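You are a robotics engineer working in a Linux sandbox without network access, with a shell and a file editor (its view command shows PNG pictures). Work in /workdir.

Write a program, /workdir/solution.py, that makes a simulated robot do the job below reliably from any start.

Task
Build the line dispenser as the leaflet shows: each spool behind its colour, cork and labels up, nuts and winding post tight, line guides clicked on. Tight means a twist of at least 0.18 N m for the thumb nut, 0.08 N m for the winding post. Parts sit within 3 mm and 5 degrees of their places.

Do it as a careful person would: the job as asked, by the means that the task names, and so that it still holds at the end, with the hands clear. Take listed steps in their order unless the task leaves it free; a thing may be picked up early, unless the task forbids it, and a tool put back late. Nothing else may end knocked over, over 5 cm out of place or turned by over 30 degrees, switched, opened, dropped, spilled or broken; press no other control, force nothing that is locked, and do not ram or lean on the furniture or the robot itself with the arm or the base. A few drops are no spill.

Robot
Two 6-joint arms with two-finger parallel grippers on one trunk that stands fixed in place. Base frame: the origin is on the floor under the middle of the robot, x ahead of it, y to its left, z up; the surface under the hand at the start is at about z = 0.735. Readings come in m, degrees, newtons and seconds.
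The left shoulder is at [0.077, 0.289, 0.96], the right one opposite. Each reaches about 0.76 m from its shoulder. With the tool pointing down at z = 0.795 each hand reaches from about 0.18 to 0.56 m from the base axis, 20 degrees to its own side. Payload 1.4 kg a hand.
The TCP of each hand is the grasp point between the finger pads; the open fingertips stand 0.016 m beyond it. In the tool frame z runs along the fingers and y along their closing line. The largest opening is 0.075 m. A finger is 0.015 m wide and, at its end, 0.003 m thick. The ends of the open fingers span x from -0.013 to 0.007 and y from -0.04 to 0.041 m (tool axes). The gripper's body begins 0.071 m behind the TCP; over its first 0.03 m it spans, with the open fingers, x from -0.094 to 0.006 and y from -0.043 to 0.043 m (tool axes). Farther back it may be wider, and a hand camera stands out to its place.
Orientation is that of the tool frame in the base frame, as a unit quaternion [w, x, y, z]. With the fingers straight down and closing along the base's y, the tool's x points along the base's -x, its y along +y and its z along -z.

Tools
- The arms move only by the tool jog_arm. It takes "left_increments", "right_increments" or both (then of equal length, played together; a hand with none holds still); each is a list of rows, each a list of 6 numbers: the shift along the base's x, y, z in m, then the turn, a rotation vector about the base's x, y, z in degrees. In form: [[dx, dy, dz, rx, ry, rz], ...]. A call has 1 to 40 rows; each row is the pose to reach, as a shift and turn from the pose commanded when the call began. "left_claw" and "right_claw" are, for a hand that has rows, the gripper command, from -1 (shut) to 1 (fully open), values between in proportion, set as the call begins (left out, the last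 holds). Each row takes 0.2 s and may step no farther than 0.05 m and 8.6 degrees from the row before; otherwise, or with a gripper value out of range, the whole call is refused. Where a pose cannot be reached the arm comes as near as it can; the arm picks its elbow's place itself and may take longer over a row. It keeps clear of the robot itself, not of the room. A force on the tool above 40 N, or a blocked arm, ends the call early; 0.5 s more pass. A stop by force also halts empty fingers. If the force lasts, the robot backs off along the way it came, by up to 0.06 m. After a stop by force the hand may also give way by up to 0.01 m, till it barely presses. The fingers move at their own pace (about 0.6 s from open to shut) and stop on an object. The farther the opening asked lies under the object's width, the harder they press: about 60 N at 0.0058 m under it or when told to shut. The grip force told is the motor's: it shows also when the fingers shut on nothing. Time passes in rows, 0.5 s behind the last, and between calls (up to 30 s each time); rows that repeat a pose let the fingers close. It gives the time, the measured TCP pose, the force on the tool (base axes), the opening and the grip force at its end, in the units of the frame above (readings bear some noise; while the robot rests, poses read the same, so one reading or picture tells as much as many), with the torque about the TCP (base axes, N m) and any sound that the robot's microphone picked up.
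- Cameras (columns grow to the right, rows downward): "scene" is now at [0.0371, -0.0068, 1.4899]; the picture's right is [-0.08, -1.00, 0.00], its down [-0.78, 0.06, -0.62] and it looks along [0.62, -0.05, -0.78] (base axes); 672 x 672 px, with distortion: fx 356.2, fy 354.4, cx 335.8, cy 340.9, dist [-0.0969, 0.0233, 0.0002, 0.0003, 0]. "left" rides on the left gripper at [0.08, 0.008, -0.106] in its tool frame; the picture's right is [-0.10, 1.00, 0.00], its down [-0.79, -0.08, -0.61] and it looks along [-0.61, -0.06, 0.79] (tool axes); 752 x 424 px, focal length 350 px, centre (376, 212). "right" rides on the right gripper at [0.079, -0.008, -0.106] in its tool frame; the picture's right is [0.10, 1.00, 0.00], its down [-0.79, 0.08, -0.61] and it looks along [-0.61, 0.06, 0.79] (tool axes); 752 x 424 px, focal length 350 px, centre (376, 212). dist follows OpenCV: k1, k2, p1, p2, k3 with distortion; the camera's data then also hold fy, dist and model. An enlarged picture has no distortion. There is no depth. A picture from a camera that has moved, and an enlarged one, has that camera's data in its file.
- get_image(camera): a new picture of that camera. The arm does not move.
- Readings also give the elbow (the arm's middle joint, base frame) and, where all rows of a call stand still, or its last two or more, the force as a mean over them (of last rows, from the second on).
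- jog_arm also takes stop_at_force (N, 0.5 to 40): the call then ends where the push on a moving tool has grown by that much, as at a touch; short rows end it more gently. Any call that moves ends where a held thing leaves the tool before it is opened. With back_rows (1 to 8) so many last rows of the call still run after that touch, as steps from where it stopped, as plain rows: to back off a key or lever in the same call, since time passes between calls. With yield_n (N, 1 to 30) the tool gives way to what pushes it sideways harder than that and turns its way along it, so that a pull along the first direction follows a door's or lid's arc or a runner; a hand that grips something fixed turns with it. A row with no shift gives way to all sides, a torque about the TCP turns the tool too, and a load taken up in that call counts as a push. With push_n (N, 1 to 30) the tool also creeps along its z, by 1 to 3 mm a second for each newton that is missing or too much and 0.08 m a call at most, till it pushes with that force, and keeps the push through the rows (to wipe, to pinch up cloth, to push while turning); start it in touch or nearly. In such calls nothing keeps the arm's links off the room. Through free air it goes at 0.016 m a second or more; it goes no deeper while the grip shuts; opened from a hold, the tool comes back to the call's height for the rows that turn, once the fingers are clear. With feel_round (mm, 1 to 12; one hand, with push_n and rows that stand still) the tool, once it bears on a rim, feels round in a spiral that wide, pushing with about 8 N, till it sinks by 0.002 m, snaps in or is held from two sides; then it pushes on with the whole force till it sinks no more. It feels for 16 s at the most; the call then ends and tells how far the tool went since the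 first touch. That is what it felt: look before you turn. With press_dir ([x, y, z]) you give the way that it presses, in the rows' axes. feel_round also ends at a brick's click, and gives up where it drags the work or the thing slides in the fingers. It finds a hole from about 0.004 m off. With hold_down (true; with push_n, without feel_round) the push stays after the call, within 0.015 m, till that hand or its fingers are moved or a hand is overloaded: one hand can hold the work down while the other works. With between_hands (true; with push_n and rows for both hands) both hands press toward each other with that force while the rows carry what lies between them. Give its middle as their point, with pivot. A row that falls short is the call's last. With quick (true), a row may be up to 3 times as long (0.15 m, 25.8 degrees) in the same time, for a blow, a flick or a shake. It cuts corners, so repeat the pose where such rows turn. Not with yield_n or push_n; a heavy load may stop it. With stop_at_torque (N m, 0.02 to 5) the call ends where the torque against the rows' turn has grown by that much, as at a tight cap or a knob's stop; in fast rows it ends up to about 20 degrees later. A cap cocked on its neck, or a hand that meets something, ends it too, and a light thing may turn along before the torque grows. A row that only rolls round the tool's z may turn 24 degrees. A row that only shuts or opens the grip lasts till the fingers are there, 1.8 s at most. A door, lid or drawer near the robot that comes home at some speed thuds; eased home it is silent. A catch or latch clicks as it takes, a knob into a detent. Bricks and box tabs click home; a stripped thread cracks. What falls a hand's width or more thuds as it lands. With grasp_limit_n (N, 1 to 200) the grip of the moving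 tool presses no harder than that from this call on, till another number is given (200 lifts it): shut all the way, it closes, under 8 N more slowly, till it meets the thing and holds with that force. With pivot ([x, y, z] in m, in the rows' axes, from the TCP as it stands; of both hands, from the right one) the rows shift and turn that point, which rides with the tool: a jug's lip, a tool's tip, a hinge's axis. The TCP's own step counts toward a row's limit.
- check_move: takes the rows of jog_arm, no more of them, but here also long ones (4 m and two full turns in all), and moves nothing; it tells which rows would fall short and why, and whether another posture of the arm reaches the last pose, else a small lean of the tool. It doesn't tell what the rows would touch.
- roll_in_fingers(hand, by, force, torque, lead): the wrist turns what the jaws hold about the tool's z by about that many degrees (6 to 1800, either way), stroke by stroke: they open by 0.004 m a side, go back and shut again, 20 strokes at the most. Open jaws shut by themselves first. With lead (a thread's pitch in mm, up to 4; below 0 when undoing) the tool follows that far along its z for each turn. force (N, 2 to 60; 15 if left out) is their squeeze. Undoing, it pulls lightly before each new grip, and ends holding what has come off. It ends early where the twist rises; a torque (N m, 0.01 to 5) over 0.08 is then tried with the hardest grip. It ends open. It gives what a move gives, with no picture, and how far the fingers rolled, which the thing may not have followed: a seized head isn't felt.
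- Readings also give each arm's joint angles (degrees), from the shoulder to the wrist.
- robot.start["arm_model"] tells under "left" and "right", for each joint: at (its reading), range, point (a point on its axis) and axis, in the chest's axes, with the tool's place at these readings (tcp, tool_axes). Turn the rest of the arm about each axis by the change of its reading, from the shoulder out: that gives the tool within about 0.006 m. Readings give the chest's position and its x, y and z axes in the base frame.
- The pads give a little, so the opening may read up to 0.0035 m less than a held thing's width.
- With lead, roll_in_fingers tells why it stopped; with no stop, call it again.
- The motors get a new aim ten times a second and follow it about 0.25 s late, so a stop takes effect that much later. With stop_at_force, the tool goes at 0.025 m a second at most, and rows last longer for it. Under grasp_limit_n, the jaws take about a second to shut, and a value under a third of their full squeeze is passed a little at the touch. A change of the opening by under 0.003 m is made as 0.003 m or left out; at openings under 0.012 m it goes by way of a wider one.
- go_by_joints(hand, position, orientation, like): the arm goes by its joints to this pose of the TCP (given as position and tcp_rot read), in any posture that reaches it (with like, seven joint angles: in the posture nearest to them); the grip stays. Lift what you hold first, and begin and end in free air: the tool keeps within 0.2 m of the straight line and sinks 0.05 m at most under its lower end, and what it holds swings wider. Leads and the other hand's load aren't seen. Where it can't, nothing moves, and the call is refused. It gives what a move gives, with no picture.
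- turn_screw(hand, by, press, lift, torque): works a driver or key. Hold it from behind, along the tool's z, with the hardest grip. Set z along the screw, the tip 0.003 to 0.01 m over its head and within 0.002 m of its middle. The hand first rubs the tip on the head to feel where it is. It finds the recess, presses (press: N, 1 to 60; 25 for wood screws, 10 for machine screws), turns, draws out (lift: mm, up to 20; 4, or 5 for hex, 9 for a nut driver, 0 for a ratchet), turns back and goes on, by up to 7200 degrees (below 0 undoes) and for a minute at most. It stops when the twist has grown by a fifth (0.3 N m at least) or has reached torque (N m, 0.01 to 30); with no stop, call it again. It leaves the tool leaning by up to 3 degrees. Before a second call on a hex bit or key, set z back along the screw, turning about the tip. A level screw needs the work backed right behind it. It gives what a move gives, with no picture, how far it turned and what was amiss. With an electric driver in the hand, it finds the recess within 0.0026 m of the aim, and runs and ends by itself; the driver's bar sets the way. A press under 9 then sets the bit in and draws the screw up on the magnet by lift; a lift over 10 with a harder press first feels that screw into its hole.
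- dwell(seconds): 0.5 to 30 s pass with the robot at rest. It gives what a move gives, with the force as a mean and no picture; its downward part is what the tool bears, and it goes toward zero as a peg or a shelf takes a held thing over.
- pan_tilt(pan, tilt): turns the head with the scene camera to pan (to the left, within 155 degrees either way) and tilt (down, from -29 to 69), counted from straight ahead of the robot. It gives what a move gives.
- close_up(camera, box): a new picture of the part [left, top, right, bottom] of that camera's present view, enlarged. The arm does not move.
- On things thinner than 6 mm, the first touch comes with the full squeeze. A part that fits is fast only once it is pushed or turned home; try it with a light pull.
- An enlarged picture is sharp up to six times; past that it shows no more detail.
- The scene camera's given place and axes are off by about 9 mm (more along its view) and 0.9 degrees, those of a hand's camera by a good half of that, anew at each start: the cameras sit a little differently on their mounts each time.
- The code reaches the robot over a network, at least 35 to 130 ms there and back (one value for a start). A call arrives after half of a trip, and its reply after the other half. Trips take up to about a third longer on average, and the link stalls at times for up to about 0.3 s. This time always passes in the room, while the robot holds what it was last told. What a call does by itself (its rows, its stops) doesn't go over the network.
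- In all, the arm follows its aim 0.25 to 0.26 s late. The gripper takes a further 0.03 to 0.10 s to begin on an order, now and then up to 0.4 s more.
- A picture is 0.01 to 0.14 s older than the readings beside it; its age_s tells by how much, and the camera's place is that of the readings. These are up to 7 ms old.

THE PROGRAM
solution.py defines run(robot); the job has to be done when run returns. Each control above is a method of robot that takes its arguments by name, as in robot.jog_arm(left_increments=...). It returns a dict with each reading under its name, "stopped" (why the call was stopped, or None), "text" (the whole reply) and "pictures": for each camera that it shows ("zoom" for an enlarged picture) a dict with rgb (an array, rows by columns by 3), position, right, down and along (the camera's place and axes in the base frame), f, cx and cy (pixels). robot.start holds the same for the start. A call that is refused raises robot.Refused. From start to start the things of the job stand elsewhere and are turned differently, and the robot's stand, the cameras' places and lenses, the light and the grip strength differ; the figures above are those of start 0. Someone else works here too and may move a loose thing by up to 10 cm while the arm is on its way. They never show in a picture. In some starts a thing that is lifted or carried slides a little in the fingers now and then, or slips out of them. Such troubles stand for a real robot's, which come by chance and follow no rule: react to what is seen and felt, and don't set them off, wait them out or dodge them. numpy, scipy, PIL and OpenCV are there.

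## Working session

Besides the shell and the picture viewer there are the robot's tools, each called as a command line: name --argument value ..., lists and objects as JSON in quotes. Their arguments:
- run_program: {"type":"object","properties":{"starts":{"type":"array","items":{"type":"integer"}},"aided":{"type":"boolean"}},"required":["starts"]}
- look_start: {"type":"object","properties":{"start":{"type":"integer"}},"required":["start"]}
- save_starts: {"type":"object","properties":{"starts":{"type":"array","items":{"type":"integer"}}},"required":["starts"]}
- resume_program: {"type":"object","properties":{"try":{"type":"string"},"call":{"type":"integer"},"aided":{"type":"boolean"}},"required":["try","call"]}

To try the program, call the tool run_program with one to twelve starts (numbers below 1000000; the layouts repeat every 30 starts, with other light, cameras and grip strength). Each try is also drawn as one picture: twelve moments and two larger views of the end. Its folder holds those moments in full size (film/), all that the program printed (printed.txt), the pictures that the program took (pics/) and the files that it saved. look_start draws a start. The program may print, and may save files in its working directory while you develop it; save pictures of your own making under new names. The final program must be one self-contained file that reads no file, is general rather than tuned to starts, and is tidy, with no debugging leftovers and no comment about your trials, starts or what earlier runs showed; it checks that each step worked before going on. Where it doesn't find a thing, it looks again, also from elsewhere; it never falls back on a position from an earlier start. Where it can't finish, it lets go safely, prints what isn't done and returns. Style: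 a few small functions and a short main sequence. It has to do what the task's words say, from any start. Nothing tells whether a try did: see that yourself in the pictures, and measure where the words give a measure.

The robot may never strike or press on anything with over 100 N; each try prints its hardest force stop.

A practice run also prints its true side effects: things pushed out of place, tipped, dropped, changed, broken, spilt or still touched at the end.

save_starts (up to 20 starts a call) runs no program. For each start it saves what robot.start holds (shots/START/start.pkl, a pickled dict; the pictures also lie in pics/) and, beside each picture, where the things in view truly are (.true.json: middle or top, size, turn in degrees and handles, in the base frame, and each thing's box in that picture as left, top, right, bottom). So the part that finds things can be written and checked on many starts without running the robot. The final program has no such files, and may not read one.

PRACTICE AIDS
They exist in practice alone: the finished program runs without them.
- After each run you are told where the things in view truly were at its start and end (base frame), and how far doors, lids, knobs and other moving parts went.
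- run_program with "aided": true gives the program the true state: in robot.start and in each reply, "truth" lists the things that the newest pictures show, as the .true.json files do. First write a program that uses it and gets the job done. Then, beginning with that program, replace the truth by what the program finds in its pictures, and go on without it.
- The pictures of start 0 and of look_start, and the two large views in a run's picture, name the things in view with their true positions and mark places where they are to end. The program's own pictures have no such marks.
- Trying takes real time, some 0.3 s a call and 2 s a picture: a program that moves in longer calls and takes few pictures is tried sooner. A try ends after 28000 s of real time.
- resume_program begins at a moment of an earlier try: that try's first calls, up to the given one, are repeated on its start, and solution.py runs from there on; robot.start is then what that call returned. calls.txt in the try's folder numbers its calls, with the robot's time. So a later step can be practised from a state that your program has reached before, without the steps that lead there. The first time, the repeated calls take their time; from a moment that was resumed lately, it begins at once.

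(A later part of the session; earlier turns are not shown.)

```bash
cd /workdir/src; cat m5_plan.py m6_skills.py
```

```text
# ---------------------------------------------------------------- planning

# A move that could be made. blockers: loose parts in its way. zone: the points that it needs free.
Move = namedtuple('Move', 'cost skill details blockers zone')
# A way to hold a part: the hand's pose in the frame of the part, and the part's pose.
Hold = namedtuple('Hold', 'cost grip pose blockers zone')
UPRIGHT_REACH = .445
TILTS = (0, 10, 20, 26, 32, 37, 42)
TRAILING = .11          # the base turns about its middle as if its weight lay this far out


def cheapest(options):
    return min(filter(None, options), key=lambda option: option.cost, default=None)


def gripper(opening):
    """Points on the fingers, the gripper's body and its camera, in the tool frame."""
    fingers = [[x, side * (opening / 2 + y), .016 - .081 * t]
               for t in np.linspace(0, 1, 9) for side in (-1, 1) for y in (0, .003 + .023 * t)
               for x in np.linspace(-.013 - .081 * t, .007, int(3 + 8 * t))]
    body = grid(np.linspace(-.094, .006, 9), np.linspace(-.043, .043, 8), (-.071, -.101))
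    box = np.linspace(-1, 1, 5)
    camera = grid(box, box, box) * [.024, .03, .024] @ rot([0, 37, 0]) + [.08, 0, -.106]
    return np.vstack([fingers, body, camera])


def opening_for(kind):
    return min(.075, KINDS[kind].width + .02)


def grip_on(kind, tilt=0, yaw=0):
    """The hand's pose in the frame of a part that it holds between its pads."""
    R = facing(yaw, tilt)
    height = KINDS[kind].hold - (R @ [.007, 0, .016])[2]
    contact = .014 if kind == 'spool' else .005 if kind == 'disc' else .008       # from the fingertips
    return pose((R @ [.002, 0, contact - .016]) * [1, 1, 0] + UP * height, R)


def gaps(points, parts):
    """How near the points come to each part, from the side or from above."""
    sizes = np.reshape([KINDS[part.kind][:2] for part in parts], (-1, 2))
    d = points[:, None] - np.reshape([part.pose[:3, 3] for part in parts], (-1, 3))
    return np.maximum(norm(d[..., :2], axis=-1) - sizes[:, 0] / 2, d[..., 2] - sizes[:, 1]).min(0, initial=1)


def crowding(scene, points, own, fixed=None):
    """What it costs to have the gripper at these points, and the loose parts that are in its way."""
    points = points[points[:, 2] < .83]
    floor = np.where(off_base(scene.base, points) < .003, BASE_TOP, TABLE)
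    fixed, loose = ([part for part in parts if norm(part.pose[:3, 3] - own[:3, 3]) > .002]
                    for parts in (scene.fixtures() if fixed is None else fixed, scene.parts))
    near_fixed, near_loose = gaps(points, fixed), gaps(points, loose)
    if np.any(points[:, 2] < floor) or np.any(near_fixed < .001):
        return np.inf, []
    blockers = [part for part, gap in zip(loose, near_loose) if gap < .004]
    return np.sum(np.clip(1 - np.r_[near_fixed, near_loose] / .015, 0, 1)) + 3 * len(blockers), blockers


def best_hold(arm, scene, kind, T, tilt, across=0, opening=None):
    """The best of the ways in which the hand can be round a part at T, or None."""
    azimuth, grip, shape = arm.azimuth(T), grip_on(kind, tilt, across), gripper(opening or opening_for(kind))
    margin = pose(rot(UP * azimuth) @ [.01, 0, .03])
    yaws = heading(T[:3, 0]) + np.array([0, 180]) if kind == 'guide' \
        else azimuth + np.array([0, 20, -20, 40, -40, 65, -65, 90, -90])
    holds = []
    for yaw in yaws:
        hand = upright(T[:3, 3], yaw) @ grip
        if arm.reaches(hand) and arm.reaches(margin @ hand):
            points = apply(hand, shape)
            cost, blockers = crowding(scene, points, T)
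            cost += tilt / 15 + abs(wrap(yaw + across - azimuth)) / 150
            if cost < np.inf:
                holds.append(Hold(cost, grip, upright(T[:3, 3], yaw), blockers, points[points[:, 2] < .8]))
    return cheapest(holds)


def holds_on(arms, scene, part, tilts):
    """Every arm and manner of grip that can take the part, with the best hold of that manner."""
    for arm in arms:
        for tilt in tilts:
            for across in (0, 90) if part.kind == 'guide' else (0,):
                hold = best_hold(arm, scene, part.kind, part.pose, tilt, across)
                if hold:
                    yield arm, tilt, across, hold


def plan_mounting(arms, scene, part, home):
    """Taking the part straight to its home, which is given in the frame of the base."""
    moves, tilts = [], (0, 5) if part.kind in ('guide', 'post') else (0, 5, 10, 15)
    for arm, tilt, across, source in holds_on(arms, scene, part, tilts):
        opening = (GUIDE_BODY[1] if part.kind == 'guide' and not across else KINDS[part.kind].width) + .008
        target = best_hold(arm, scene, part.kind, scene.base @ home.pose, tilt, across, opening)
        if target:
            moves.append(Move(source.cost + target.cost, mount,
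                              (arm, part._replace(pose=source.pose), source.grip,
                               home._replace(pose=inv(scene.base) @ target.pose)),
                              source.blockers + target.blockers, np.vstack([source.zone, target.zone])))
    return cheapest(moves)


def free_spots(scene, part, zone):
    """Places on the bare table for the part, those near it and handy for an arm first."""
    spots = FIELD[::6, ::6].reshape(-1, 3)
    reach = norm((spots[:, None] - SHOULDERS)[..., :2], axis=-1).min(1)
    spots = spots[(scene.room(spots) > .06) & (off_base(scene.base, spots) > .06) & (abs(reach - .34) < .1)]
    taken = np.vstack([zone] + [other.pose[:3, 3] for other in scene.parts])
    spots = spots[norm((spots[:, None] - taken)[..., :2], axis=-1).min(1) > .075]
    return spots[np.argsort(norm(spots - part.pose[:3, 3], axis=1))]


def plan_shifting(arms, scene, part, zone=np.zeros((0, 3)), home=None):
    """Setting the part down outside the zone; with home, where it can be mounted from."""
    holds = sorted(holds_on(arms, scene, part, TILTS), key=lambda entry: entry[-1].cost)
    for arm, tilt, across, source in holds[:4]:
        for spot in free_spots(scene, part, zone):
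            T = upright(spot, arm.azimuth(pose(spot)) - across)
            target = best_hold(arm, scene, part.kind, T, tilt, across)
            if not target or target.blockers:
                continue
            onward = home and plan_mounting(arms, scene, part._replace(pose=target.pose), home)
            if not home or onward:
                return Move(source.cost + 3, shift_part, (arm, part._replace(pose=source.pose), source.grip,
                                                          target.pose), source.blockers, source.zone)
    return None


def rake_on(arm, part, tilt, roll):
    """The pose of the shut hand with its tip on the middle of a part's top."""
    R = facing(arm.azimuth(part.pose), tilt) @ rot(UP * roll)
    return pose(apply(part.pose, UP * KINDS[part.kind].height) - R @ [-.003, np.sign(roll) * .005, .015], R)


def plan_raking(arms, scene, part):
    """Drawing a part that is too far to grip nearer with a fingertip."""
    arm, moves = min(arms, key=lambda arm: arm.radius(part.pose)), []
    pull = rot(UP * arm.azimuth(part.pose)) @ [min(-.03, .615 - arm.radius(part.pose)), 0, 0]
    for tilt in (48, 52, 56, 60):
        for roll in (90, -90):
            hand = rake_on(arm, part, tilt, roll)
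            points = np.vstack([apply(hand, gripper(.004)) + pull * t for t in (0, .33, .67, 1)])
            cost, blockers = crowding(scene, points, part.pose)
            cost += tilt / 15 + 8 + 20 * (not arm.reaches(pose(-.012 * unit(pull)) @ hand)) * (70 - tilt)
            if cost < np.inf:
                moves.append(Move(cost, rake, (arm, part, tilt, roll, pull), blockers, points[points[:, 2] < .8]))
    return cheapest(moves)


def awkwardness(base):
    """How far the pins of the base lie beyond an upright hand, and how many hand-overs it would take."""
    pins = np.array([(x, y, 0) for y in (SPINDLE_Y, PEG_Y) for x in SLOTS.values()] + [(*STUD, 0)])
    reach = norm((apply(base, pins)[:, None] - SHOULDERS)[..., :2], axis=-1)
    beyond = np.maximum(0, abs(reach.min(1) - (UPRIGHT_REACH + .21) / 2) - (UPRIGHT_REACH - .21) / 2)
    far = np.clip((np.r_[reach[:3, 0] - .5, reach[:3, 0] - .5, reach[:3, 1] - .5, reach[3:, 1] - .46]) / .04, 0, 1)
    return beyond, far.sum()


def drawn(base, handle, d):
    """The pose of the base after its point handle has been drawn by the short way d."""
    lever = base[:3, :3] @ handle
    turn = np.degrees(np.cross(lever, d)[2] / (TRAILING ** 2 + lever[:2] @ lever[:2]))
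    base = upright(0, turn) @ base
    return pose(apply(upright(0, -turn) @ base, handle) + d - base[:3, :3] @ handle, base[:3, :3])


def pulls(arm, scene, handle, hold, direction):
    """The hauls, longer and longer, that draw the base by this handle in one direction."""
    rim = np.vstack([rectangle(-BASE_HALF, BASE_HALF, .03)[0], grid((-1, 1), (-1, 1)) * [*BASE_HALF, 0]])
    at, least_room = apply(inv(scene.base), handle.pose[:3, 3]), min(.025, scene.room(apply(scene.base, rim)).min())
    loose = [part for part in scene.parts if off_base(scene.base, part.pose[:3, 3]) > 0]
    feet = np.reshape([part.pose[:3, 3] for part in loose], (-1, 3))
    margins = np.minimum([KINDS[part.kind].width / 2 + .025 for part in loose], off_base(scene.base, feet) - .002)
    base, zone, blocked = scene.base, [hold.zone], np.zeros(len(loose), bool)
    for length in np.arange(.02, .37, .02):
        base = drawn(base, at, .02 * direction)
        T = pose(apply(base, at))
        hand = upright(T[:3, 3], heading(hold.pose[:3, 0]) + arm.azimuth(T) - arm.azimuth(hold.pose)) @ hold.grip
        points = apply(hand, gripper(opening_for(handle.kind)))
        points = points[points[:, 2] < .82]
        fixed = [part._replace(pose=base @ inv(scene.base) @ part.pose) for part in scene.fixtures()
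                 if norm(part.pose[:2, 3] - handle.pose[:2, 3]) > .002]
        if scene.room(apply(base, rim)).min() < least_room or not arm.reaches(hand) or gaps(points, fixed).min() < .004:
            return
        blocked = blocked | (off_base(base, feet) < margins) | (gaps(points, loose) < .006)
        zone.append(apply(base, rim))
        beyond, handovers = awkwardness(base)
        yield Move(100 * beyond.sum() + handovers / 2 + blocked.sum() + hold.cost / 2 + length * 3 + 1, haul,
                   (arm, handle._replace(pose=hold.pose), hold.grip, length * direction),
                   [part for part, hit in zip(loose, blocked) if hit], np.vstack(zone))


def plan_hauling(arms, scene):
    """Drawing the base to a handier place, or None where it lies well enough."""
    beyond, handovers = awkwardness(scene.base)
    if beyond.max() < .012 and (scene.mounted or handovers < 5):
        return None
    handles = {part.colour: part for part in scene.fixtures() if part.kind in ('spindle', 'spool', 'nut')}
    moves = []
    for arm in arms:
        for handle in handles.values():
            hold = cheapest(hold for *_, hold in holds_on([arm], scene, handle, TILTS[2:]))
            for angle in range(0, 360, 15) if hold else ():
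                moves += pulls(arm, scene, handle, hold, rot(UP * angle)[:, 0])
    best = cheapest(moves)
    return best if best and best.cost < 100 * beyond.sum() + handovers / 2 + 2 * (beyond.max() > .012) else None


def plan(arms, scene, home):
    """The next move toward having a part in this home."""
    parts = [part for part in scene.parts if part[:2] == sort_of(home)]
    if not parts:
        raise Miss('it is not to be seen')
    move = plan_hauling(arms, scene) \
        or cheapest(plan_mounting(arms, scene, part, home) for part in parts) \
        or cheapest(plan_shifting(arms, scene, part, home=home) for part in parts) \
        or cheapest(plan_raking(arms, scene, part) for part in parts)
    zone = np.zeros((0, 3))
    for _ in range(4):
        if not move or not move.blockers:
            break
        zone = np.vstack([zone, move.zone])
        move = cheapest(plan_shifting(arms, scene, part, zone) or plan_raking(arms, scene, part)
                        for part in move.blockers)
    if not move or move.blockers:
        raise Miss('there is no way to get at it')
    return move


def sort_of(home):
    """The sort of loose part that belongs in a home: only spools go by colour."""
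    return home.kind, home.colour if home.kind == 'spool' else ''


def homes():
    """Where the parts belong on the base, in the order of the leaflet."""
    rows = ('disc', SPINDLE_Y), ('spool', SPINDLE_Y), ('nut', SPINDLE_Y), ('guide', PEG_Y)
    return [Part(kind, colour, pose([x, y, KINDS[kind].seat])) for kind, y in rows for colour, x in SLOTS.items()] \
        + [Part('post', '', pose([*STUD, 0]))]

# ---------------------------------------------------------------- seeing with the hands

def fingertip(view, shade, hand, side, opening):
    """The pixel of one dark fingertip, or None where it does not stand out."""
    xs, ys = np.arange(.034, -.022, -.0002), side * (opening / 2 + np.arange(-.014, .024, .0002))
    pixels = view.pixels(apply(hand, grid(xs, ys, [.016]))).reshape(len(xs), -1, 2)
    dark = cv2.morphologyEx(np.uint8(sample(shade, pixels) < .66), cv2.MORPH_OPEN, np.ones((5, 5)))
    patches = cv2.connectedComponents(dark)[1]
    if not patches.any():
        return None
    finger = patches == np.bincount(patches[patches > 0]).argmax()
    end = finger.any(1).argmax()
    if not 0 < end < len(xs) - 20 or not 0 < finger[end + 4].sum() <= 28:
        return None
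    return pixels[end, round(np.flatnonzero(finger[end + 4]).mean())]


def find_camera_error(arm):
    """How the camera truly sits on the hand, from where it sees the fingertips at three openings."""
    shots, tips, pixels = [], [], []
    for opening in (.075, .05, .025):
        arm.play([arm.aim], opening)
        view = arm.look()
        grey = cv2.GaussianBlur(view.rgb.mean(-1), (0, 0), .7)
        shots.append((grey / np.median(grey[:140]), arm.width))
    behind = np.maximum(np.max([grey for grey, _ in shots], 0), .8)
    for grey, opening in shots:
        for side in (-1, 1):
            pixel = fingertip(view, grey / behind, arm.hand, side, opening)
            if pixel is not None:
                tips.append([.0065, side * (opening / 2 + .0015), .014])
                pixels.append(pixel)
    if len(tips) < 5:
        return None
    camera = inv(arm.hand) @ view.pose

    def error(x):
        return camera @ pose(x[:3] / 1e3, rot(x[3:])) @ inv(camera)

    def misses(x):
        return view.pixels(apply(arm.hand @ inv(error(x)), tips)) - pixels

    x = least_squares(lambda x: np.r_[misses(x).ravel() / .4, x / [5, 5, 7, .6, .8, .8]], np.zeros(6),
                      loss='soft_l1').x
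    note('cal', arm.side, x, abs(misses(x)).max(1))  #D
    return error(x) @ arm.camera_error if np.sort(abs(misses(x)).max(1))[4] < 1 else None


def find_base(arm, guess, span=0):
    """The base as the hand's camera sees it. With span, it is first sought that far round the guess."""
    view = arm.look()
    if span:
        guess = match_base(view, guess, span, range(-8, 9, 4))[1]
    T, support = fit(view, 'base', guess, [.02, .02, .02, .1, .1, .1], (24, 16, 8, 4, 3))
    keep(view, 'base', guess, T, support)  #D
    if support < 40 or T[2, 2] < .98:
        raise Miss('the base is not where it was')
    T = arm.level(T, BASE_TOP, lean=True)
    note('base', support, T[:2, 3] * 1e3, heading(T[:3, 0]), 'lean', arm.lean[:2], 'sag', arm.sag * 1e3)  #D
    return T


def find_part(view, part, span, heights, doubt):
    """The exact pose of a part that is within span of its pose, at about one of these heights over it."""
    score, T = max((match_part(view, part.kind, raised(part.pose, height), span, range(-18, 19, 6))
                    for height in heights), key=lambda match: match[0])
    T, support = fit(view, part.kind, T, doubt, [int(reach * (view.f / 350) ** .7) for reach in (4, 3, 2)])
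    note(part.kind, 'score', score, 'like', likeness(view, *sort_of(part), T, score), support, tint_of(view, part.kind, T), 'moved', (T[:3, 3] - part.pose[:3, 3]) * 1e3, rvec(T[:3, :3] @ part.pose[:3, :3].T))  #D
    keep(view, part.kind, part.pose, T, support)  #D
    if score < .33 or support < 35:
        raise Miss(f'the {part.kind} is not where it was')
    return T


def find_standing(arm, part, T, span):
    """A loose part as the hand's camera sees it, sought within span of T."""
    view, heights = arm.look(), (0, -.008, .008, -.016, .016) if span else (0, -.005, .005)
    seen = find_part(view, part._replace(pose=T), span or .01, heights, [.003, .003, .005, .02, .02, .1])
    if span and likeness(view, *sort_of(part), seen, 1) < .4:
        raise Miss(f'the {part.kind} has the wrong colour')
    return arm.level(seen, T[2, 3])


def find_held(arm, part, held):
    """The pose of the carried part in the tool frame, measured anew since it may have slid."""
    if arm.width < .4 * KINDS[part.kind].width:
        raise Miss(f'the {part.kind} has slipped out')
    view = arm.look(apply(held, UP * KINDS[part.kind].height / 2))
    seen = find_part(view, part._replace(pose=arm.hand @ held), .008, (0, -.006, .006),
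                     [.004, .004, .005, .06, .06, .02])
    note('held', (inv(arm.hand) @ seen)[:3, 3] * 1e3, 'w', arm.width, truth(arm, part.kind, seen))  #D
    return inv(arm.hand) @ seen


def get_ready(arm, scene):
    """Learns how the camera sits and how the arm leans. Returns how far off the survey was."""
    for y in (.27, .2, .36):
        arm.go(pose([.27, y * np.sign(arm.shoulder[1]), .87], facing(0, -18)))
        error = find_camera_error(arm)
        if error is not None:
            arm.camera_error = error
            break
    azimuth, radius = arm.azimuth(scene.base), np.clip(arm.radius(scene.base) - .1, .25, .38)
    arm.go(pose(arm.shoulder + rot(UP * azimuth) @ [radius, 0, -.04], facing(azimuth)))
    return find_base(arm, find_base(arm, scene.base, .06))[:3, 3] - scene.base[:3, 3]


# ---------------------------------------------------------------- handling

def hover(arm, goal, T, locate, within):
    """Settles the hand at goal(T), with T measured anew by locate until the two agree. Returns T."""
    for attempt in range(8):
        arm.settle(goal(T))
        T = locate(T, 0)
        off = arm.hand[:3, 3] - goal(T)[:3, 3], rvec(arm.hand[:3, :3] @ goal(T)[:3, :3].T)
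        note('  off', off[0] * 1e3, off[1])  #D
        if max(norm(off[0][:2]) / within, abs(off[0][2]) / .005, norm(off[1]) / 2) < 1 + attempt / 5:
            return T
    raise Miss('the hand does not come to rest in its place')


def first_sight(arm, hand, locate, opening):
    """Looks at a thing from well above the pose hand, and from farther back if need be."""
    for tilt in range(0, 45, 4):
        T = pose(hand[:3, 3], rot(rot(UP * arm.azimuth(hand)) @ [0, -tilt, 0]) @ hand[:3, :3])
        T = T @ pose(UP * min(-.09, (CARRY - T[2, 3]) / T[2, 2]))
        if arm.reaches(T):
            break
    arm.travel(T, opening=opening)
    try:
        return locate()
    except Miss:
        arm.go(pose(rot(UP * arm.azimuth(T)) @ [-.03, .02, .02]) @ T)
        return locate()


def seize(arm, part, grip, locate):
    """Closes the hand round a thing whose pose locate measures. Returns that pose."""
    kind = KINDS[part.kind]
    T = first_sight(arm, part.pose @ grip, lambda: locate(part.pose, .035), opening_for(part.kind))
    arm.travel(T @ grip, max(CARRY - .025, (T @ grip)[2, 3] + kind.height - kind.hold + .02))
    T = hover(arm, lambda T: raised(T @ grip, kind.height - kind.hold + .015), T, locate, .0025)
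    for attempt in range(4):
        off = (arm.hand - T @ grip)[:3, 3]
        note('  creep', off * 1e3)  #D
        if attempt > 1 and off[2] > .006:
            raise Miss(f'something is in the way beside the {part.kind}')
        if abs(off[2]) > .0015 or norm(off) > .003:
            arm.creep(T @ grip)
    arm.shut(kind.squeeze)
    note('shut', arm.width, (inv(T @ grip) @ arm.hand)[:3, 3] * 1e3)  #D
    if not .5 * kind.width < arm.width < kind.width + .003:
        raise Miss(f'the {part.kind} is not between the fingers')
    return T


def pick_up(arm, part, grip):
    """Lifts a loose part. Returns the pose that it had on the table, and its pose in the tool frame."""
    T = seize(arm, part, grip, lambda T, span: find_standing(arm, part, T, span))
    held = inv(arm.hand) @ T
    if part.kind == 'guide':                # the pads turn it square
        held = pose(held[:3, 3], inv(grip)[:3, :3])
    held[1, 3] = 0
    arm.glide(UP * .03)
    return T, held


def put_down(arm, part, held, T):
    """Stands the carried part on the table at T, feeling for the table."""
    hand = T @ inv(held)
    arm.travel(hand, CARRY + KINDS[part.kind].hold)
    arm.settle(raised(hand, .018))
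    for _ in range(9):
        before = arm.hand[2, 3]
        arm.shift(-.006 * UP)
        if before - arm.hand[2, 3] < .002:
            break
    note('down', (arm.hand @ held)[:3, 3] * 1e3, truth(arm, part.kind, arm.hand @ held, True))  #D
    arm.let_go(.02, KINDS[part.kind].height + .02)


def shift_part(arm, scene, part, grip, target):
    T, held = pick_up(arm, part, grip)
    off = T[:3, 3] - part.pose[:3, 3]
    put_down(arm, part, held, pose(off) @ target)
    return off


def push_on(arm, kind, base, held):
    """Lowers the lined-up part onto its pin. Returns whether it went on."""
    start = arm.hand

    def height():
        return (inv(base) @ arm.hand @ held)[2, 3]

    def press(force, farther=0):
        arm.press(raised(start, arm.hand[2, 3] - start[2, 3] - farther), force)
        note('  press', force, 'h', height() * 1e3, 'xy', (arm.hand - start)[:2, 3] * 1e3, 'snap' in arm.text)  #D

    arm.shift(UP * (KINDS[kind].pin - .003 - height()), .003)
    if kind == 'guide':
        for force in (4, 8, 12, 16, 20):
            press(force)
            if 'heard' in arm.text and 'snap' in arm.text:
                return True
        return False
    press(3)
    if height() > KINDS[kind].pin - .004:
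        return False
    for _ in range(3):
        if height() > KINDS[kind].rest + .002:
            press(1, height() - KINDS[kind].rest)
    return True


def mount(arm, scene, part, grip, home):
    """Takes a loose part, puts it on its pin and sees that it sits there."""
    kind = KINDS[part.kind]
    origin, held = pick_up(arm, part, grip)
    over_pin = raised(home.pose, kind.pin - kind.seat + .006)
    try:
        arm.travel(scene.base @ over_pin @ inv(held), CARRY + kind.hold)
        base = find_base(arm, scene.base, .035)
        for aside in ((0, 0), (0, 0), (1, 0), (-1, 0), (0, 1), (0, -1), (2, 0), (-2, 0)):
            held = find_held(arm, part, held)
            goal = pose(inv(base)[:3, :3] @ rot(UP * arm.azimuth(arm.hand)) @ [*aside, 0] * .0015) @ over_pin @ inv(held)
            base = hover(arm, lambda T: T @ goal, base, lambda T, span: find_base(arm, T), .0008)
            note('lined', aside, truth(arm, part.kind, arm.hand @ held, False, inv(base) @ arm.hand @ held))  #D
            if push_on(arm, part.kind, base, held):
                break
            arm.glide(UP * .012)
        else:
            raise Miss(f'the {part.kind} does not go onto its pin')
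    except Miss:
        if arm.width > .4 * kind.width:
            put_down(arm, part, held, origin)
        raise
    arm.let_go(.009, CARRY - arm.hand[2, 3])
    if abs(height_on_pin(arm, home, base, kind.rest) - kind.rest) > .004:
        raise Miss(f'the {part.kind} does not sit in its place')
    scene.mounted.append(home)
    return origin[:3, 3] - part.pose[:3, 3]


def height_on_pin(arm, home, base, expected):
    """How high over the base a part is seen on its pin."""
    arm.play([arm.aim], .075)
    base = find_base(arm, base, .015)
    T = raised(base @ home.pose, expected - home.pose[2, 3])
    view = arm.look(apply(inv(arm.hand), T[:3, 3] + UP * KINDS[home.kind].height / 2))
    seen = inv(base) @ find_part(view, home._replace(pose=T), 0, np.arange(-.008, .012, .001),
                                 [.0005, .0005, .004, .02, .02, .05])
    note('sits', (seen - home.pose)[:3, 3] * 1e3, truth(arm, home.kind, T, False, seen))  #D
    return seen[2, 3]


def tighten(arm, scene, home):
    """Screws a nut or the post down, stroke by stroke, until two strokes running meet its seat."""
    kind, base, stops = KINDS[home.kind], scene.base, 0
    azimuth = arm.azimuth(base @ home.pose)

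    def over(base, yaw, height=0):
        return upright(apply(base, home.pose[:3, 3]) + UP * (height + .001), azimuth + yaw) @ grip_on(home.kind)

    arm.travel(over(base, 0), CARRY + .02, opening=kind.width + .035)
    base = find_base(arm, base, .035)
    off = base[:3, 3] - scene.base[:3, 3]
    arm.go(over(base, 100, .04))
    for stroke in range(24):
        for attempt in range(4):
            arm.settle(over(base, 100))
            if attempt == 0 and stroke % 4 == 0:
                base = find_base(arm, base, .015)
            if norm((arm.hand - over(base, 100))[:3, 3]) < .003:
                break
        arm.shut(kind.squeeze)
        if arm.width < .5 * kind.width:
            raise Miss(f'the {home.kind} is not between the fingers')
        q6 = arm.q[5]  #D
        stops = stops + 1 if arm.roll(200, 10, sink=.002, stop_at_torque=TIGHT[home.kind]) else 0
        note('stroke', stroke, attempt, 'w', arm.width, 'rolled', arm.q[5] - q6, 'stops', stops, (arm.hand - over(base, 100))[:3, 3] * 1e3)  #D
        arm.let_go(.035, .015 if stops < 2 else CARRY + .02 - arm.hand[2, 3])
        if stops == 2:
            break
        arm.roll(wrap(heading(-arm.aim[:3, 0]) - azimuth) - 100, 22)
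    arm.go(over(base, 0, .06))
    if stops < 2 or height_on_pin(arm, home, base, kind.seat) > kind.seat + .0025:
        raise Miss(f'the {home.kind} is not tight')
    return off


def haul(arm, scene, handle, grip, way):
    """Draws the base over the table by one of its spindles."""
    at = inv(scene.base) @ handle.pose
    T = seize(arm, handle, grip, lambda T, span: find_base(arm, T @ inv(at), span) @ at)
    start, length = arm.reading, norm(way)
    for _ in range(int(length / .01) + 10):
        done = (arm.reading - start)[:3, 3] @ unit(way)
        note('  haul', done * 1e3, (arm.reading - start)[:3, 3] * 1e3, inverse(arm.shoulder, arm.aim) - arm.q, arm.width)  #D
        if done > length - .006 or arm.width < .5 * KINDS[handle.kind].width:
            break
        ahead = pose(unit(way) * min(done + .02, length)) @ start
        ahead[:3, :3] = rot(UP * (arm.azimuth(ahead) - arm.azimuth(start))) @ start[:3, :3]
        strain = inverse(arm.shoulder, arm.aim) - arm.q
        arm.play(arm.route(arm.aim, inverse(arm.shoulder, ahead) + strain, .02))
    arm.let_go(.02, .06)
    return T[:3, 3] - handle.pose[:3, 3]


def rake(arm, scene, part, tilt, roll, pull):
    """Draws a far part nearer with the tip of the shut fingers on its top."""
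    def tip_on(T):
        return rake_on(arm, part._replace(pose=T), tilt, roll)

    def locate(T, span):
        return find_standing(arm, part, T, span)

    arm.travel(pose(unit(pull) * .03) @ tip_on(part.pose), opening=.004)
    T = hover(arm, lambda T: raised(tip_on(T), .02), locate(part.pose, .035), locate, .004)
    arm.glide((tip_on(T) - arm.hand)[:3, 3] - .002 * UP)
    arm.glide(-.002 * UP, -5 * UP)
    start = arm.hand
    while (arm.hand - start)[:3, 3] @ unit(pull) < norm(pull) and start[2, 3] - arm.hand[2, 3] < .005:
        before = arm.hand
        arm.glide(unit(pull) * .02, unit(pull) * 2.5 - 5 * UP)
        note('  rake', (arm.hand - start)[:3, 3] * 1e3, truth(arm, part.kind, arm.hand, True))  #D
        if norm((arm.hand - before)[:3, 3]) < .004:
            break
    arm.glide(UP * .06)
    return T[:3, 3] - part.pose[:3, 3]
```

```bash
cd /workdir/src; cat m7_main.py dbg.py mk.py x1.py; ls /workdir/dev /workdir/runs | tr '\n' ' '
```

```text
# ---------------------------------------------------------------- the job

class Job:
    """The two arms, what has been mounted, and what is known about the head camera's error."""

    def __init__(self, robot):
        self.robot, self.mounted, self.offset = robot, [], np.zeros(3)
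        self.arms = [Arm(robot, side, shoulder) for side, shoulder in zip(('left', 'right'), SHOULDERS)]
        self.unready, self.right_edge = list(self.arms), 0
        robot.pan_tilt(pan=0, tilt=58)

    def park(self):
        """Swings both arms out of the view; the right one stays over the table, clear of what is beside it."""
        swing = np.degrees(np.arcsin(np.clip((-self.right_edge - .32) / .27, 0, .87)))
        for arm, azimuth, radius in zip(self.arms, (60, -swing), (.26, .22)):
            T = pose(arm.shoulder + rot(UP * azimuth) @ [radius, 0, -.01], facing(azimuth))
            if norm((arm.aim - arm.corrected(T, -1))[:3]) > .05:
                arm.travel(T, CARRY + .02, opening=.075)

    def survey(self):
        self.park()
        wanted = [sort_of(home) for home in homes()[len(self.mounted):]]
        scene = Scene(panorama(self.robot, pose(self.offset)), wanted, self.mounted)
        self.right_edge = min(self.right_edge, scene.right_edge)
        note('SCENE', self.right_edge, scene.base[:2, 3] * 1e3, heading(scene.base[:3, 0]), len(scene.parts), 'of', len(wanted), 'offset', self.offset * 1e3, clock(self.robot))  #D
        return scene

    def make(self, move, scene):
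        """Makes a move and learns from it how far off the survey was."""
        note('MOVE', move.skill.__name__, move.details[0].side, *describe(move))  #D
        arm, *details = move.details
        try:
            self.offset += move.skill(arm, scene, *details) / 2
        except Miss:
            arm.let_go(.02, max(.02, CARRY - arm.hand[2, 3]))
            raise

    def finish(self, home):
        """Works until this part is mounted and, if it is to be, tight. Returns what stood in the way."""
        count, misses = len(self.mounted) + 1, []
        for _ in range(25):
            try:
                mark(self)  #D
                scene = self.survey()
                if self.unready:
                    self.make(Move(0, get_ready, self.unready[:1], [], None), scene)
                    del self.unready[0]
                    continue
                if len(self.mounted) < count:
                    move = plan(self.arms, scene, home)
                else:
                    arm = min(self.arms, key=lambda arm: arm.radius(scene.base @ home.pose))
                    move = plan_hauling(self.arms, scene) or Move(0, tighten, (arm, home), [], None)
                self.make(move, scene)
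                if move.skill is (tighten if home.kind in TIGHT else mount):
                    return None
            except (Miss, self.robot.Refused) as miss:
                note('MISS', miss)  #D
                misses.append(miss)
                if len(misses) == 6:
                    break
        return misses[-1] if misses else 'it takes too many moves'


def run(robot):
    job, steps = Job(robot), homes()
    for done, home in enumerate(steps):
        trouble = job.finish(home)
        if trouble:
            print(f'Stopped: {trouble}. Not done:', ', '.join(f'{p.colour} {p.kind}'.strip() for p in steps[done:]))
            break
    else:
        print('The line dispenser is built.')
    job.park()

# ---- development only ----
import pickle as _pk, traceback as _tb
np.set_printoptions(precision=2, suppress=True, linewidth=200)
_NAME=dict(disc='brake disc',spool='suture spool',nut='thumb nut',guide='line guide',post='winding post')
_KEPT=[]; _R=[]; _F=open('notes.txt','w')
def note(*a): print(*[round(float(x),4 if abs(x)<.08 else 2) if isinstance(x,(float,np.floating)) else x for x in a],flush=True,file=_F)
def clock(r): return f't={r.time} call={r.n} pics={r.pics}'
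def keep(view,kind,guess,T,n): _KEPT.append(dict(pic=_R[0].pics,call=_R[0].n,pose=view.pose,f=view.f,centre=view.centre,kind=kind,guess=guess,T=T,n=n,truth=_R[0].truth))
def describe(m):
    out=[]
    for d in m.details[1:]:
        if isinstance(d,Part): out+=[d.kind,d.colour,d.pose[:2,3]*1e3,round(float(heading(d.pose[:3,0])))]
        elif isinstance(d,np.ndarray) and d.shape==(4,4): out+=['tilt',round(np.degrees(np.arccos(-d[2,2])))] if d[2,2]<0 else ['to',d[:2,3]*1e3]
        else: out.append(d)
    return out
def truth(arm,kind,T,fresh=False,rel=None):
    r=_R[0]
    if not r.aided: return ''
    if fresh: arm.look()
    ts=[t for t in r.truth or [] if t['name']==_NAME[kind]]
    if not ts: return 'T none'
    t=min(ts,key=lambda t:norm(np.array(t['centre'])-T[:3,3])); b=[x for x in r.truth if x['name']=='dispenser base']
    if rel is not None and b:
        B=upright([*b[0]['centre'][:2],BASE_TOP],b[0]['yaw']); c=apply(inv(B),t['centre'])-UP*KINDS[kind].height/2
        return f"T-est {(c-rel[:3,3])*1e3} tilt {t['tilt']} yaw {wrap(t['yaw']-b[0]['yaw'],180)}"
    return f"T {t['centre']} tilt {t['tilt']}"
class _Rec:
    def __init__(s,robot):
        s.r=robot; s.start=robot.start; s.Refused=robot.Refused; s.n=globals().get('CALL0',0); s.pics=0; s.time=0; s.truth=robot.start.get('truth'); s.aided=s.truth is not None; s.log=[]
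    def __getattr__(s,name):
        f=getattr(s.r,name)
        def g(**kw):
            s.n+=1
            try: res=f(**kw)
            except s.Refused as e: note('REFUSED',name,str(e)[:300]); s.n-=1; raise
            s.pics+=len(res.get('pictures') or {}); s.time=res.get('time',s.time)
            if res.get('pictures'): s.truth=res.get('truth')
            for l in res['text'].split('\n'):
                if 'heard' in l or 'out of reach' in l or (l.startswith('stopped') and 'torque grew' not in l): note('  !!',s.n,l[:200])
            s.log.append((s.n,name,{k:v for k,v in kw.items() if 'increments' not in k},{k:v for k,v in res.items() if k not in('pictures','text')},{c:{k:v for k,v in p.items() if k!='rgb'} for c,p in (res.get('pictures') or {}).items()}))
            return res
        return g
_MARKS={}
def mark(job):
    r=_R[0]; arms=[{k:(v if k!='camera' else dict(v.__dict__,rgb=np.zeros((424,752,0)))) for k,v in a.__dict__.items() if k!='robot'} for a in job.arms]
    d={k:v for k,v in job.__dict__.items() if k not in('robot','arms','unready','mounted')}
    _MARKS[r.n]=_pk.dumps(dict(arms=arms,job=d,mounted=[tuple(p) for p in job.mounted],unready=len(job.unready))); note('---- mark',r.n)
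_run=run
def run(robot):
    global Job,homes
    r=_Rec(robot); _R.append(r)
    try:
        if 'STATE' not in globals(): return _run(r)
        S=_pk.loads(STATE); job=Job.__new__(Job); job.__dict__.update(S['job']); job.robot=r; job.arms=[]
        for d in S['arms']:
            a=Arm.__new__(Arm); a.__dict__.update(d); a.robot=r; a.camera=View.__new__(View); a.camera.__dict__.update(d['camera']); job.arms.append(a)
        job.mounted=[Part(*p) for p in S['mounted']]; job.unready=job.arms[2-S['unready']:]
        if 'experiment' in globals(): return experiment(job)
        for home in homes()[len(job.mounted):][:globals().get('STEPS',99)]:
            t=job.finish(home)
            if t: print('Stopped',t); break
        job.park()
    finally:
        note('END',clock(r)); _pk.dump(dict(log=r.log,kept=_KEPT,marks=_MARKS),open('log.pkl','wb'))
"""mk.py final | dev [RUN CALL [STEPS]] [x=experiment.py]"""
import sys,re,pickle,glob,py_compile
src=''.join(open(f).read() for f in sorted(glob.glob('/workdir/src/m[0-9]_*.py')))
args=[a for a in sys.argv[2:] if '=' not in a]
if sys.argv[1]=='final': src=''.join(l for l in src.splitlines(True) if not l.rstrip().endswith('#D'))
else:
    src+=open('/workdir/src/dbg.py').read()
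    if args:
        run=glob.glob(f'/workdir/runs/{args[0]}*')[0]
        src+=f"STATE={pickle.load(open(run+'/log.pkl','rb'))['marks'][int(args[1])]!r}\nCALL0={int(args[1])}\n"
        if len(args)>2: src+=f'STEPS={args[2]}\n'
    for a in sys.argv[2:]:
        if a.startswith('x='): src+=open(a[2:]).read()
open('/workdir/solution.py','w').write(src); py_compile.compile('/workdir/solution.py',doraise=True); print(len(src.splitlines()),'lines')
def experiment(job):
    scene=job.survey(); base=scene.base
    def probe(arm,r,z,tilt,roll):
        nonlocal base
        az=arm.azimuth(scene.base)
        T=pose(np.r_[(arm.shoulder+rot(UP*az)@[r,0,0])[:2],z],facing(az,tilt)@rot(UP*roll))
        lean,sag=arm.lean,arm.sag
        try:
            arm.play(arm.route(arm.aim,np.clip(inverse(arm.shoulder,T),LOWEST-12,HIGHEST+3.5))[:])
            arm.play([arm.aim])
            print('P',r,z,tilt,roll,arm.q,end=' '); find_base(arm,scene.base,.07)
        except Miss as e: print(e)
        arm.lean,arm.sag=lean,sag
    L,R=job.arms
    for a in [(.36,.86,0,0),(.40,.88,0,0),(.42,.88,0,0),(.43,.89,0,0),(.435,.895,0,0),(.36,.93,0,0),(.36,.95,0,0),(.36,.965,0,0),(.36,.86,0,0),(.42,.86,0,90),(.46,.86,0,90),(.48,.86,0,90),(.42,.86,0,-90),(.46,.86,0,-90),(.48,.86,0,-90),(.36,.86,0,0)]: probe(L,*a)
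    def lagtest():
        T=raised(L.corrected(L.aim),-.01); L.lag=FRICTION.copy(); L.settle(T); print('settle err',L.joints(T)-L.q,clock(job.robot))
    lagtest()
    real=L.aim; L.aim=pose([.006,-.005,.012])@real@pose(0,rot([2,3,0]))
    lagtest()
    w=Rotation.from_matrix(L.aim[:3,:3]).as_quat()
    r=job.robot.go_by_joints(hand='left',position=L.aim[:3,3].tolist(),orientation=[w[3],*w[:3]]); L.read(r); print(r['text'][:600],(L.reading-L.aim)[:3,3]*1e3,clock(job.robot))
    lagtest(); lagtest()
    job.park()
    for a in [(.45,.86,10,0),(.50,.86,10,0),(.52,.86,10,0),(.535,.86,10,0),(.545,.86,10,0),(.45,.86,0,90),(.48,.86,0,90),(.495,.86,0,90),(.45,.86,0,-90),(.48,.86,0,-90),(.495,.86,0,-90),(.52,.86,10,-90),(.55,.86,10,-90),(.565,.86,10,-90),(.45,.86,10,0)]: probe(R,*a)
/workdir/dev: act.py arm.py ba1.py ba2.py base0.py base1.py c1.py cal.py e1.py e10.py e11.py e12.py e13.py e14.py e15.py e16.py e17.py e18.py e19.py e2.py e20.py e21.py e3.py e4.py e5.py e6.py e7.py e8.py e9.py f1.py f2.py f3.py fm.py g1.py gcal.py jd.pkl je.py k1.py k2.py kin.py kv.py lg.py load.py mk.sh mont.py pcal.py pl.py plate.pkl pnp.py r1.py rec.py rings.py sm.sh sv0.py sv1.py sv2.py t1.py t10.py t2.py t3.py t4.py t5.py t6.py t7.py t8.py t9.py util.py v.py vis1.py vis2.py zz.pkl  /workdir/runs: 003_start10 004_start10 005_start9 006_start9 007_start10 008_start20 009_start0 009_start13 009_start22 010_start9 011_start9 012_start9 013_start9 014_start9 015_start6 016_start9 017_start9 018_start9 019_start9 020_start9 021_start9 022_start9 023_start20 023_start22 024_start22 024_start6 025_start128 025_start162 025_start194 025_start231 025_start263 025_start296 025_start32 025_start328 025_start64 025_start95 026_start9 027_start9 028_start0 028_start2 028_start9 029_start2 030_start0 030_start13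 030_start2 030_start22 030_start6 030_start9 
```

```bash
cd /workdir/dev; cat sm.sh kv.py lg.py je.py; sh sm.sh 030; grep -n -B3 -A3 "MISS" /workdir/runs/030_start0/notes.txt | head -120
```

```text
#!/bin/bash
# sm.sh RUN : one line per start
for d in /workdir/runs/$1*; do echo "== $(basename $d): $(grep -E '^END' $d/notes.txt) | $(tail -1 $d/printed.txt | cut -c1-110)"
python - $d <<'P'
import sys,re
out=[];mark=0
for l in open(sys.argv[1]+'/notes.txt'):
    w=l.split()
    if l.startswith('----'): mark=w[-1]
    if l.startswith('MOVE') and w[1]!='get_ready': out.append(w[2][0]+dict(mount='',shift_part='>',haul='H',rake='R',tighten='T')[w[1]]+(w[3][0].upper() if w[1]=='mount' else w[3][0]))
    if l.startswith('MISS'): out.append(f'<@{mark} {l[5:60].strip()}>')
    if l.startswith('REFUSED'): out.append('{'+l[:120].strip()+'}')
    if '!!' in l and 'snap' not in l: out.append('{'+l[5:70].strip()+'}')
print(' '.join(out))
P
done
"""kv.py RUN call... : guess (red) and fit (green) drawn on the pictures"""
exec(open('/workdir/dev/lg.py').read())
def picture(run,k):
    d=glob.glob(f'/workdir/runs/{run}*')[0]
    fs=sorted(glob.glob(d+'/pics/*.png'),key=lambda f:int(f.split('/')[-1].split('_')[0]))
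    fs=[f for f in fs if int(f.split('/')[-1].split('_')[0])>0]
    return fs[k['pic']-1]
def view_of(run,k):
    v=View.__new__(View); v.pose=k['pose']; v.eye=v.pose[:3,3]; v.f=k['f']; v.centre=k['centre']
    v.rgb=cv2.imread(picture(run,k))[...,::-1].astype(np.float32); return v
def overlay(v,items):
    im=np.ascontiguousarray(v.rgb[...,::-1].astype(np.uint8))
    for kind,T,c in items:
        for e in edges_of(v,kind,T):
            for p in v.pixels(apply(T,e.points)): cv2.circle(im,tuple(np.int32(np.round(p*16))),12,c,-1,cv2.LINE_AA,4)
    return im
def sheet(ims,cols=2,w=640):
    ims=[cv2.resize(i,(w,int(w*i.shape[0]/i.shape[1])),interpolation=cv2.INTER_AREA) for i in ims]
    h=max(i.shape[0] for i in ims); ims=[np.vstack([i,np.zeros((h-i.shape[0],w,3),np.uint8)]) for i in ims]
    ims+=[ims[0]*0]*(-len(ims)%cols)
    cv2.imwrite('/workdir/pics/a.png',np.vstack([np.hstack(ims[i:i+cols]) for i in range(0,len(ims),cols)]))
if __name__=='__main__':
    run=sys.argv[1]; L=load(run); ims=[]
    o=dict(a.split('=') for a in sys.argv[2:] if '=' in a)
    for a in sys.argv[2:]:
        if '=' in a: continue
        lo,hi=map(int,(a+'-'+a).split('-')[:2])
        for k in L['kept']:
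            if lo<=k['call']<=hi and o.get('kind',k['kind'])==k['kind']:
                v=view_of(run,k); im=overlay(v,[(k['kind'],k['guess'],(0,0,255)),(k['kind'],k['T'],(0,255,0))])
                cv2.putText(im,f"{k['call']} {k['kind']} {k['n']}",(5,25),0,.8,(0,255,255),2); ims.append(im)
    sheet(ims,int(o.get('cols',2)),int(o.get('w',640))); print(len(ims))
import pickle,numpy as np,glob,sys
np.set_printoptions(precision=2,suppress=True,linewidth=200)
exec(''.join(l for f in sorted(glob.glob('/workdir/src/m[0-9]_*.py')) for l in open(f) if not l.rstrip().endswith('#D')))
def load(run): return pickle.load(open(glob.glob(f'/workdir/runs/{run}*')[0]+'/log.pkl','rb'))
def reading(res,side):
    w,x,y,z=res[side+'_tcp_rot']; return pose(res[side+'_position'],Rotation.from_quat([x,y,z,w]).as_matrix())
def arm_of(L,mark,i):
    a=Arm.__new__(Arm); a.__dict__.update(pickle.loads(L['marks'][mark])['arms'][i]); c=View.__new__(View); c.__dict__.update(a.camera); a.camera=c; return a
def _old():
    a=Arm.__new__(Arm); a.__dict__.update(pickle.loads(L['marks'][mark])['arms'][i]); return a
exec(open('/workdir/dev/lg.py').read())
import re
def joint_errors(run):
    """for each hover look: side, q, joint error"""
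    L=load(run); d=glob.glob(f'/workdir/runs/{run}*')[0]; K=iter(L['kept']); out=[]
    calls={n:(kw,res) for n,name,kw,res,p in L['log']}
    for l in open(d+'/notes.txt'):
        if l.startswith('MOVE'): side=l.split()[2]
        if l.startswith('----'): mark=int(l.split()[-1]); ks=[k for k in L['kept'] if k['call']>mark]; last=None
        if re.match(r'base \d|\w+ score',l):
            while True:
                last=ks.pop(0)
                if last['kind']==l.split()[0] and f" {last['n']} " in l: break
        if l.startswith('  off'):
            v=np.array(re.findall(r'-?\d+\.?\d*',l),float); res=calls[last['call']-1][1]; sh=SHOULDERS[int(side=='right')]
            q=inverse(sh,reading(res,side)); J=forward(sh,q)[1]
            out.append((last['call'],side,last['kind'],q,np.degrees(np.linalg.solve(J,np.r_[v[:3]/1e3,np.radians(v[3:])])),v,np.linalg.solve(J,[0,0,-1,0,0,0])))
    return out
if __name__=='__main__':
    lo,hi=map(int,sys.argv[2:4])
    for c,s,k,q,e,v,r in joint_errors(sys.argv[1]):
        if lo<=c<=hi: print(c,s[0],k,q.round(),e,v[:3],'rate',r[1:4].round(1))
== 030_start0: END t=1252.7 call=747 pics=168 | Stopped: the base is not where it was. Not done: blue spool, yellow spool, brown spool, blue nut, yellow nut, 
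r>d lHs {80 stopped in row 2 (left hand): the held thing left the tool; th} <@53 stopped in row 2 (left hand): the held thing left the t> rHs {109 stopped in row 2 (right hand): the held thing left the tool;} <@84 stopped in row 2 (right hand): the held thing left the> lHs lHs lHs lHs lHs lHs r>d lHs lHs lHs lHs lHs lHs {444 left hand out of reach, approached as far as the arm can: row} <@443 a pose is out of reach> lHs rD lD lD l>s lS <@585 the base is not where it was> lS <@613 the base is not where it was> lS <@639 the base is not where it was> lS <@665 the base is not where it was> lS <@691 the base is not where it was> lS <@720 the base is not where it was>
== 030_start13: END t=1406.2 call=813 pics=229 | Stopped: it is not to be seen. Not done: brown nut, blue guide, yellow guide, brown guide, post
r>d rD l>d rD r>d rD l>s rS <@224 the hand does not come to rest in its place> rS lRs l>s rS rS r>n rN rTn r>n rN rTn r>n rN <@766 the nut is not where it was> <@802 it is not to be seen> <@805 it is not to be seen> <@807 it is not to be seen> <@809 it is not to be seen> <@811 it is not to be seen>
== 030_start2: END t=2403.8 call=1460 pics=401 | Stopped: it is not to be seen. Not done: post
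lHs {50 stopped in row 2 (left hand): the held thing left the tool; th} <@29 stopped in row 2 (left hand): the held thing left the t> lHs lD lD l>d lD lS l>s lS lS r>n <@304 the nut is not where it was> {316 right hand out of reach, approached as far as the arm can: ro} <@315 a pose is out of reach> r>n lN lTn r>n rN <@513 the hand does not come to rest in its place> rN <@556 the hand does not come to rest in its place> rN <@612 the base is not where it was> rN <@640 the hand does not come to rest in its place> rN <@686 the hand does not come to rest in its place> rN lTn r>n lN lTn r>g lG {1226 heard: pop} <@1138 the hand does not come to rest in its place> lG r>g lG r>g {1402 stopped in row 13 (right hand): the arm was blocked; the com} <@1379 stopped in row 13 (right hand): the arm was blocked; th> lG <@1447 it is not to be seen> <@1450 it is not to be seen> <@1452 it is not to be seen> <@1454 it is not to be seen> <@1456 it is not to be seen> <@1458 it is not to be seen>
== 030_start22: END t=469.1 call=313 pics=114 | Stopped: it is not to be seen. Not done: yellow spool, brown spool, blue nut, yellow nut, brown nut, blue guid
lHs {62 left hand out of reach, approached as far as the arm can: row} <@43 a pose is out of reach> lD lD l>d lD {160 stopped in row 6 (left hand): the held thing left the tool; t} <@149 stopped in row 6 (left hand): the held thing left the t> lD <@164 the disc is not where it was> lD l>s lS lRs l>s {298 stopped in row 7 (left hand): the held thing left the tool; t} <@285 stopped in row 7 (left hand): the held thing left the t> <@302 it is not to be seen> <@305 it is not to be seen> <@307 it is not to be seen> <@309 it is not to be seen> <@311 it is not to be seen>
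== 030_start6: END t=453.7 call=283 pics=99 | Stopped: it is not to be seen. Not done: brown disc, blue spool, yellow spool, brown spool, blue nut, yellow n
lD {50 left hand out of reach, approached as far as the arm can: row} <@29 a pose is out of reach> lD {90 left hand out of reach, approached as far as the arm can: row} <@64 a pose is out of reach> lD {116 stopped in row 5 (left hand): the held thing left the tool; t} <@104 stopped in row 5 (left hand): the held thing left the t> l>d lD lRd lRd l>d lD <@270 it is not to be seen> <@273 it is not to be seen> <@275 it is not to be seen> <@277 it is not to be seen> <@279 it is not to be seen> <@281 it is not to be seen>
== 030_start9: END t=2820.3 call=1698 pics=434 | Stopped: the guide does not go onto its pin. Not done: yellow guide, brown guide, post
lHs lD r>d lD <@111 the disc is not where it was> lD l>d lD lS lS lS rN lTn rN lTn rN <@565 the hand does not come to rest in its place> rN rTn rG <@803 the guide does not go onto its pin> rG <@942 the guide does not go onto its pin> rG rG <@1117 the guide is not between the fingers> rG <@1132 the guide does not go onto its pin> rG <@1268 the hand does not come to rest in its place> rG {1430 stopped in row 4 (right hand): the force on the tool passed} <@1366 stopped in row 4 (right hand): the force on the tool pa> rG <@1443 the guide does not go onto its pin> rG <@1572 the guide does not go onto its pin>
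52-  haul 140.76 [-134.5  -41.9    2. ] [-6.93 -0.2   1.36  4.72 16.07 -1.73] 0.0079
53-  haul 161.39 [-152.4  -54.8    1.4] [-6.25 -0.95  2.42  6.05 14.89 -1.76] 0.0072
54-  !! 80 stopped in row 2 (left hand): the held thing left the tool; the commanded pose is now the measured one
55:MISS stopped in row 2 (left hand): the held thing left the tool; the commanded pose is now the measured one
56----- mark 84
57-SCENE -0.57 [471. -27.] -28.0 13 of 13 offset [ 4.13 -6.9   0.  ] t=147.8 call=87 pics=27
58-MOVE haul right spindle brown [544.19 -34.2 ] 29 tilt 20 [-0.12  0.03  0.  ]
--
77-  haul 58.71 [-58.5   8.5   4.9] [  5.54  -2.88   2.82  10.67 -11.35   1.3 ] 0.0076
78-  haul 67.93 [-66.9  12.8   4.7] [  6.23  -2.52   3.19  10.63 -13.1    1.68] 0.0079
79-  !! 109 stopped in row 2 (right hand): the held thing left the tool; the commanded pose is now the measured one
80:MISS stopped in row 2 (right hand): the held thing left the tool; the commanded pose is now the measured one
81----- mark 113
82-SCENE -0.57 [408.  -6.] -24.0 13 of 13 offset [ 4.13 -6.9   0.  ] t=198.6 call=116 pics=32
83-MOVE haul left spindle yellow [408.43  24.46] -38 tilt 20 [-0.06 -0.06  0.  ]
--
360-  haul 6.2 [-2.4 -6.2  0.5] [ -4.91   6.21  -5.19 -34.47   9.72  -2.3 ] 0.0079
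361----- mark 443
362-  !! 444 left hand out of reach, approached as far as the arm can: row 15 (row 15: joint 4 at its end (1 is at the shoulder); short by 0.009 m and 2.0 degrees)
363:MISS a pose is out of reach
364----- mark 444
365-SCENE -0.57 [360. -69.] -4.0 13 of 13 offset [14.42  5.32  0.  ] t=748.0 call=447 pics=88
366-MOVE haul left spindle blue [270.18 -34.65] -58 tilt 20 [-0.01 -0.02  0.  ]
--
492-  creep [-0.   -1.06 -0.76]
493-shut 0.0511 [ 0.58 -0.21  2.46]
494-down [479.11 257.62 734.7 ] T [0.481, 0.256, 0.749] tilt 0
495:MISS the base is not where it was
496----- mark 613
497-SCENE -0.57 [351. -81.] 0.0 10 of 10 offset [ 7.13 -1.21  0.  ] t=1031.8 call=616 pics=139
498-MOVE mount left spool blue [481. 260.] -5 tilt 0 spool blue [-92.  28.] -61
--
505-  creep [-0.5  -0.57  0.06]
506-shut 0.0511 [ 0.51 -0.92  1.35]
507-down [479.03 258.75 734.7 ] T [0.48, 0.257, 0.749] tilt 0
508:MISS the base is not where it was
509----- mark 639
510-SCENE -0.57 [351. -81.] 0.0 10 of 10 offset [ 7.13 -1.21  0.  ] t=1075.5 call=642 pics=145
511-MOVE mount left spool blue [481. 261.] -45 tilt 0 spool blue [-92.  28.] -61
--
518-  creep [-0.62 -0.25 -0.15]
519-shut 0.0526 [ 0.69 -0.76  2.24]
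520-down [480.25 259.03 734.5 ] T [0.48, 0.257, 0.749] tilt 0
521:MISS the base is not where it was
522----- mark 665
523-SCENE -0.57 [351. -81.] 0.0 10 of 10 offset [ 7.13 -1.21  0.  ] t=1118.4 call=668 pics=151
524-MOVE mount left spool blue [481. 261.] -45 tilt 0 spool blue [-92.  28.] -61
--
531-  creep [-0.35 -0.18  0.24]
532-shut 0.0526 [-0.66 -0.58  0.06]
533-down [480.7  258.42 734.4 ] T [0.48, 0.257, 0.749] tilt 0
534:MISS the base is not where it was
535----- mark 691
536-SCENE -0.57 [351. -81.] 0.0 10 of 10 offset [ 7.13 -1.21  0.  ] t=1160.8 call=694 pics=157
537-MOVE mount left spool blue [481. 260.] -5 tilt 0 spool blue [-92.  28.] -61
--
546-  creep [-0.19 -0.58 -0.94]
547-shut 0.0511 [-0.19 -0.77  0.75]
548-down [477.99 258.96 733.9 ] T [0.48, 0.258, 0.749] tilt 0
549:MISS the base is not where it was
550----- mark 720
551-SCENE -0.57 [351. -81.] 0.0 10 of 10 offset [ 7.13 -1.21  0.  ] t=1208.7 call=723 pics=164
552-MOVE mount left spool blue [481. 261.] -45 tilt 0 spool blue [-92.  28.] -61
--
559-  creep [ 0.06 -0.98 -0.34]
560-shut 0.0526 [-0.38 -0.87  1.74]
561-down [481.19 259.62 734.7 ] T [0.481, 0.257, 0.749] tilt 0
562:MISS the base is not where it was
563-END t=1252.7 call=747 pics=168
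```

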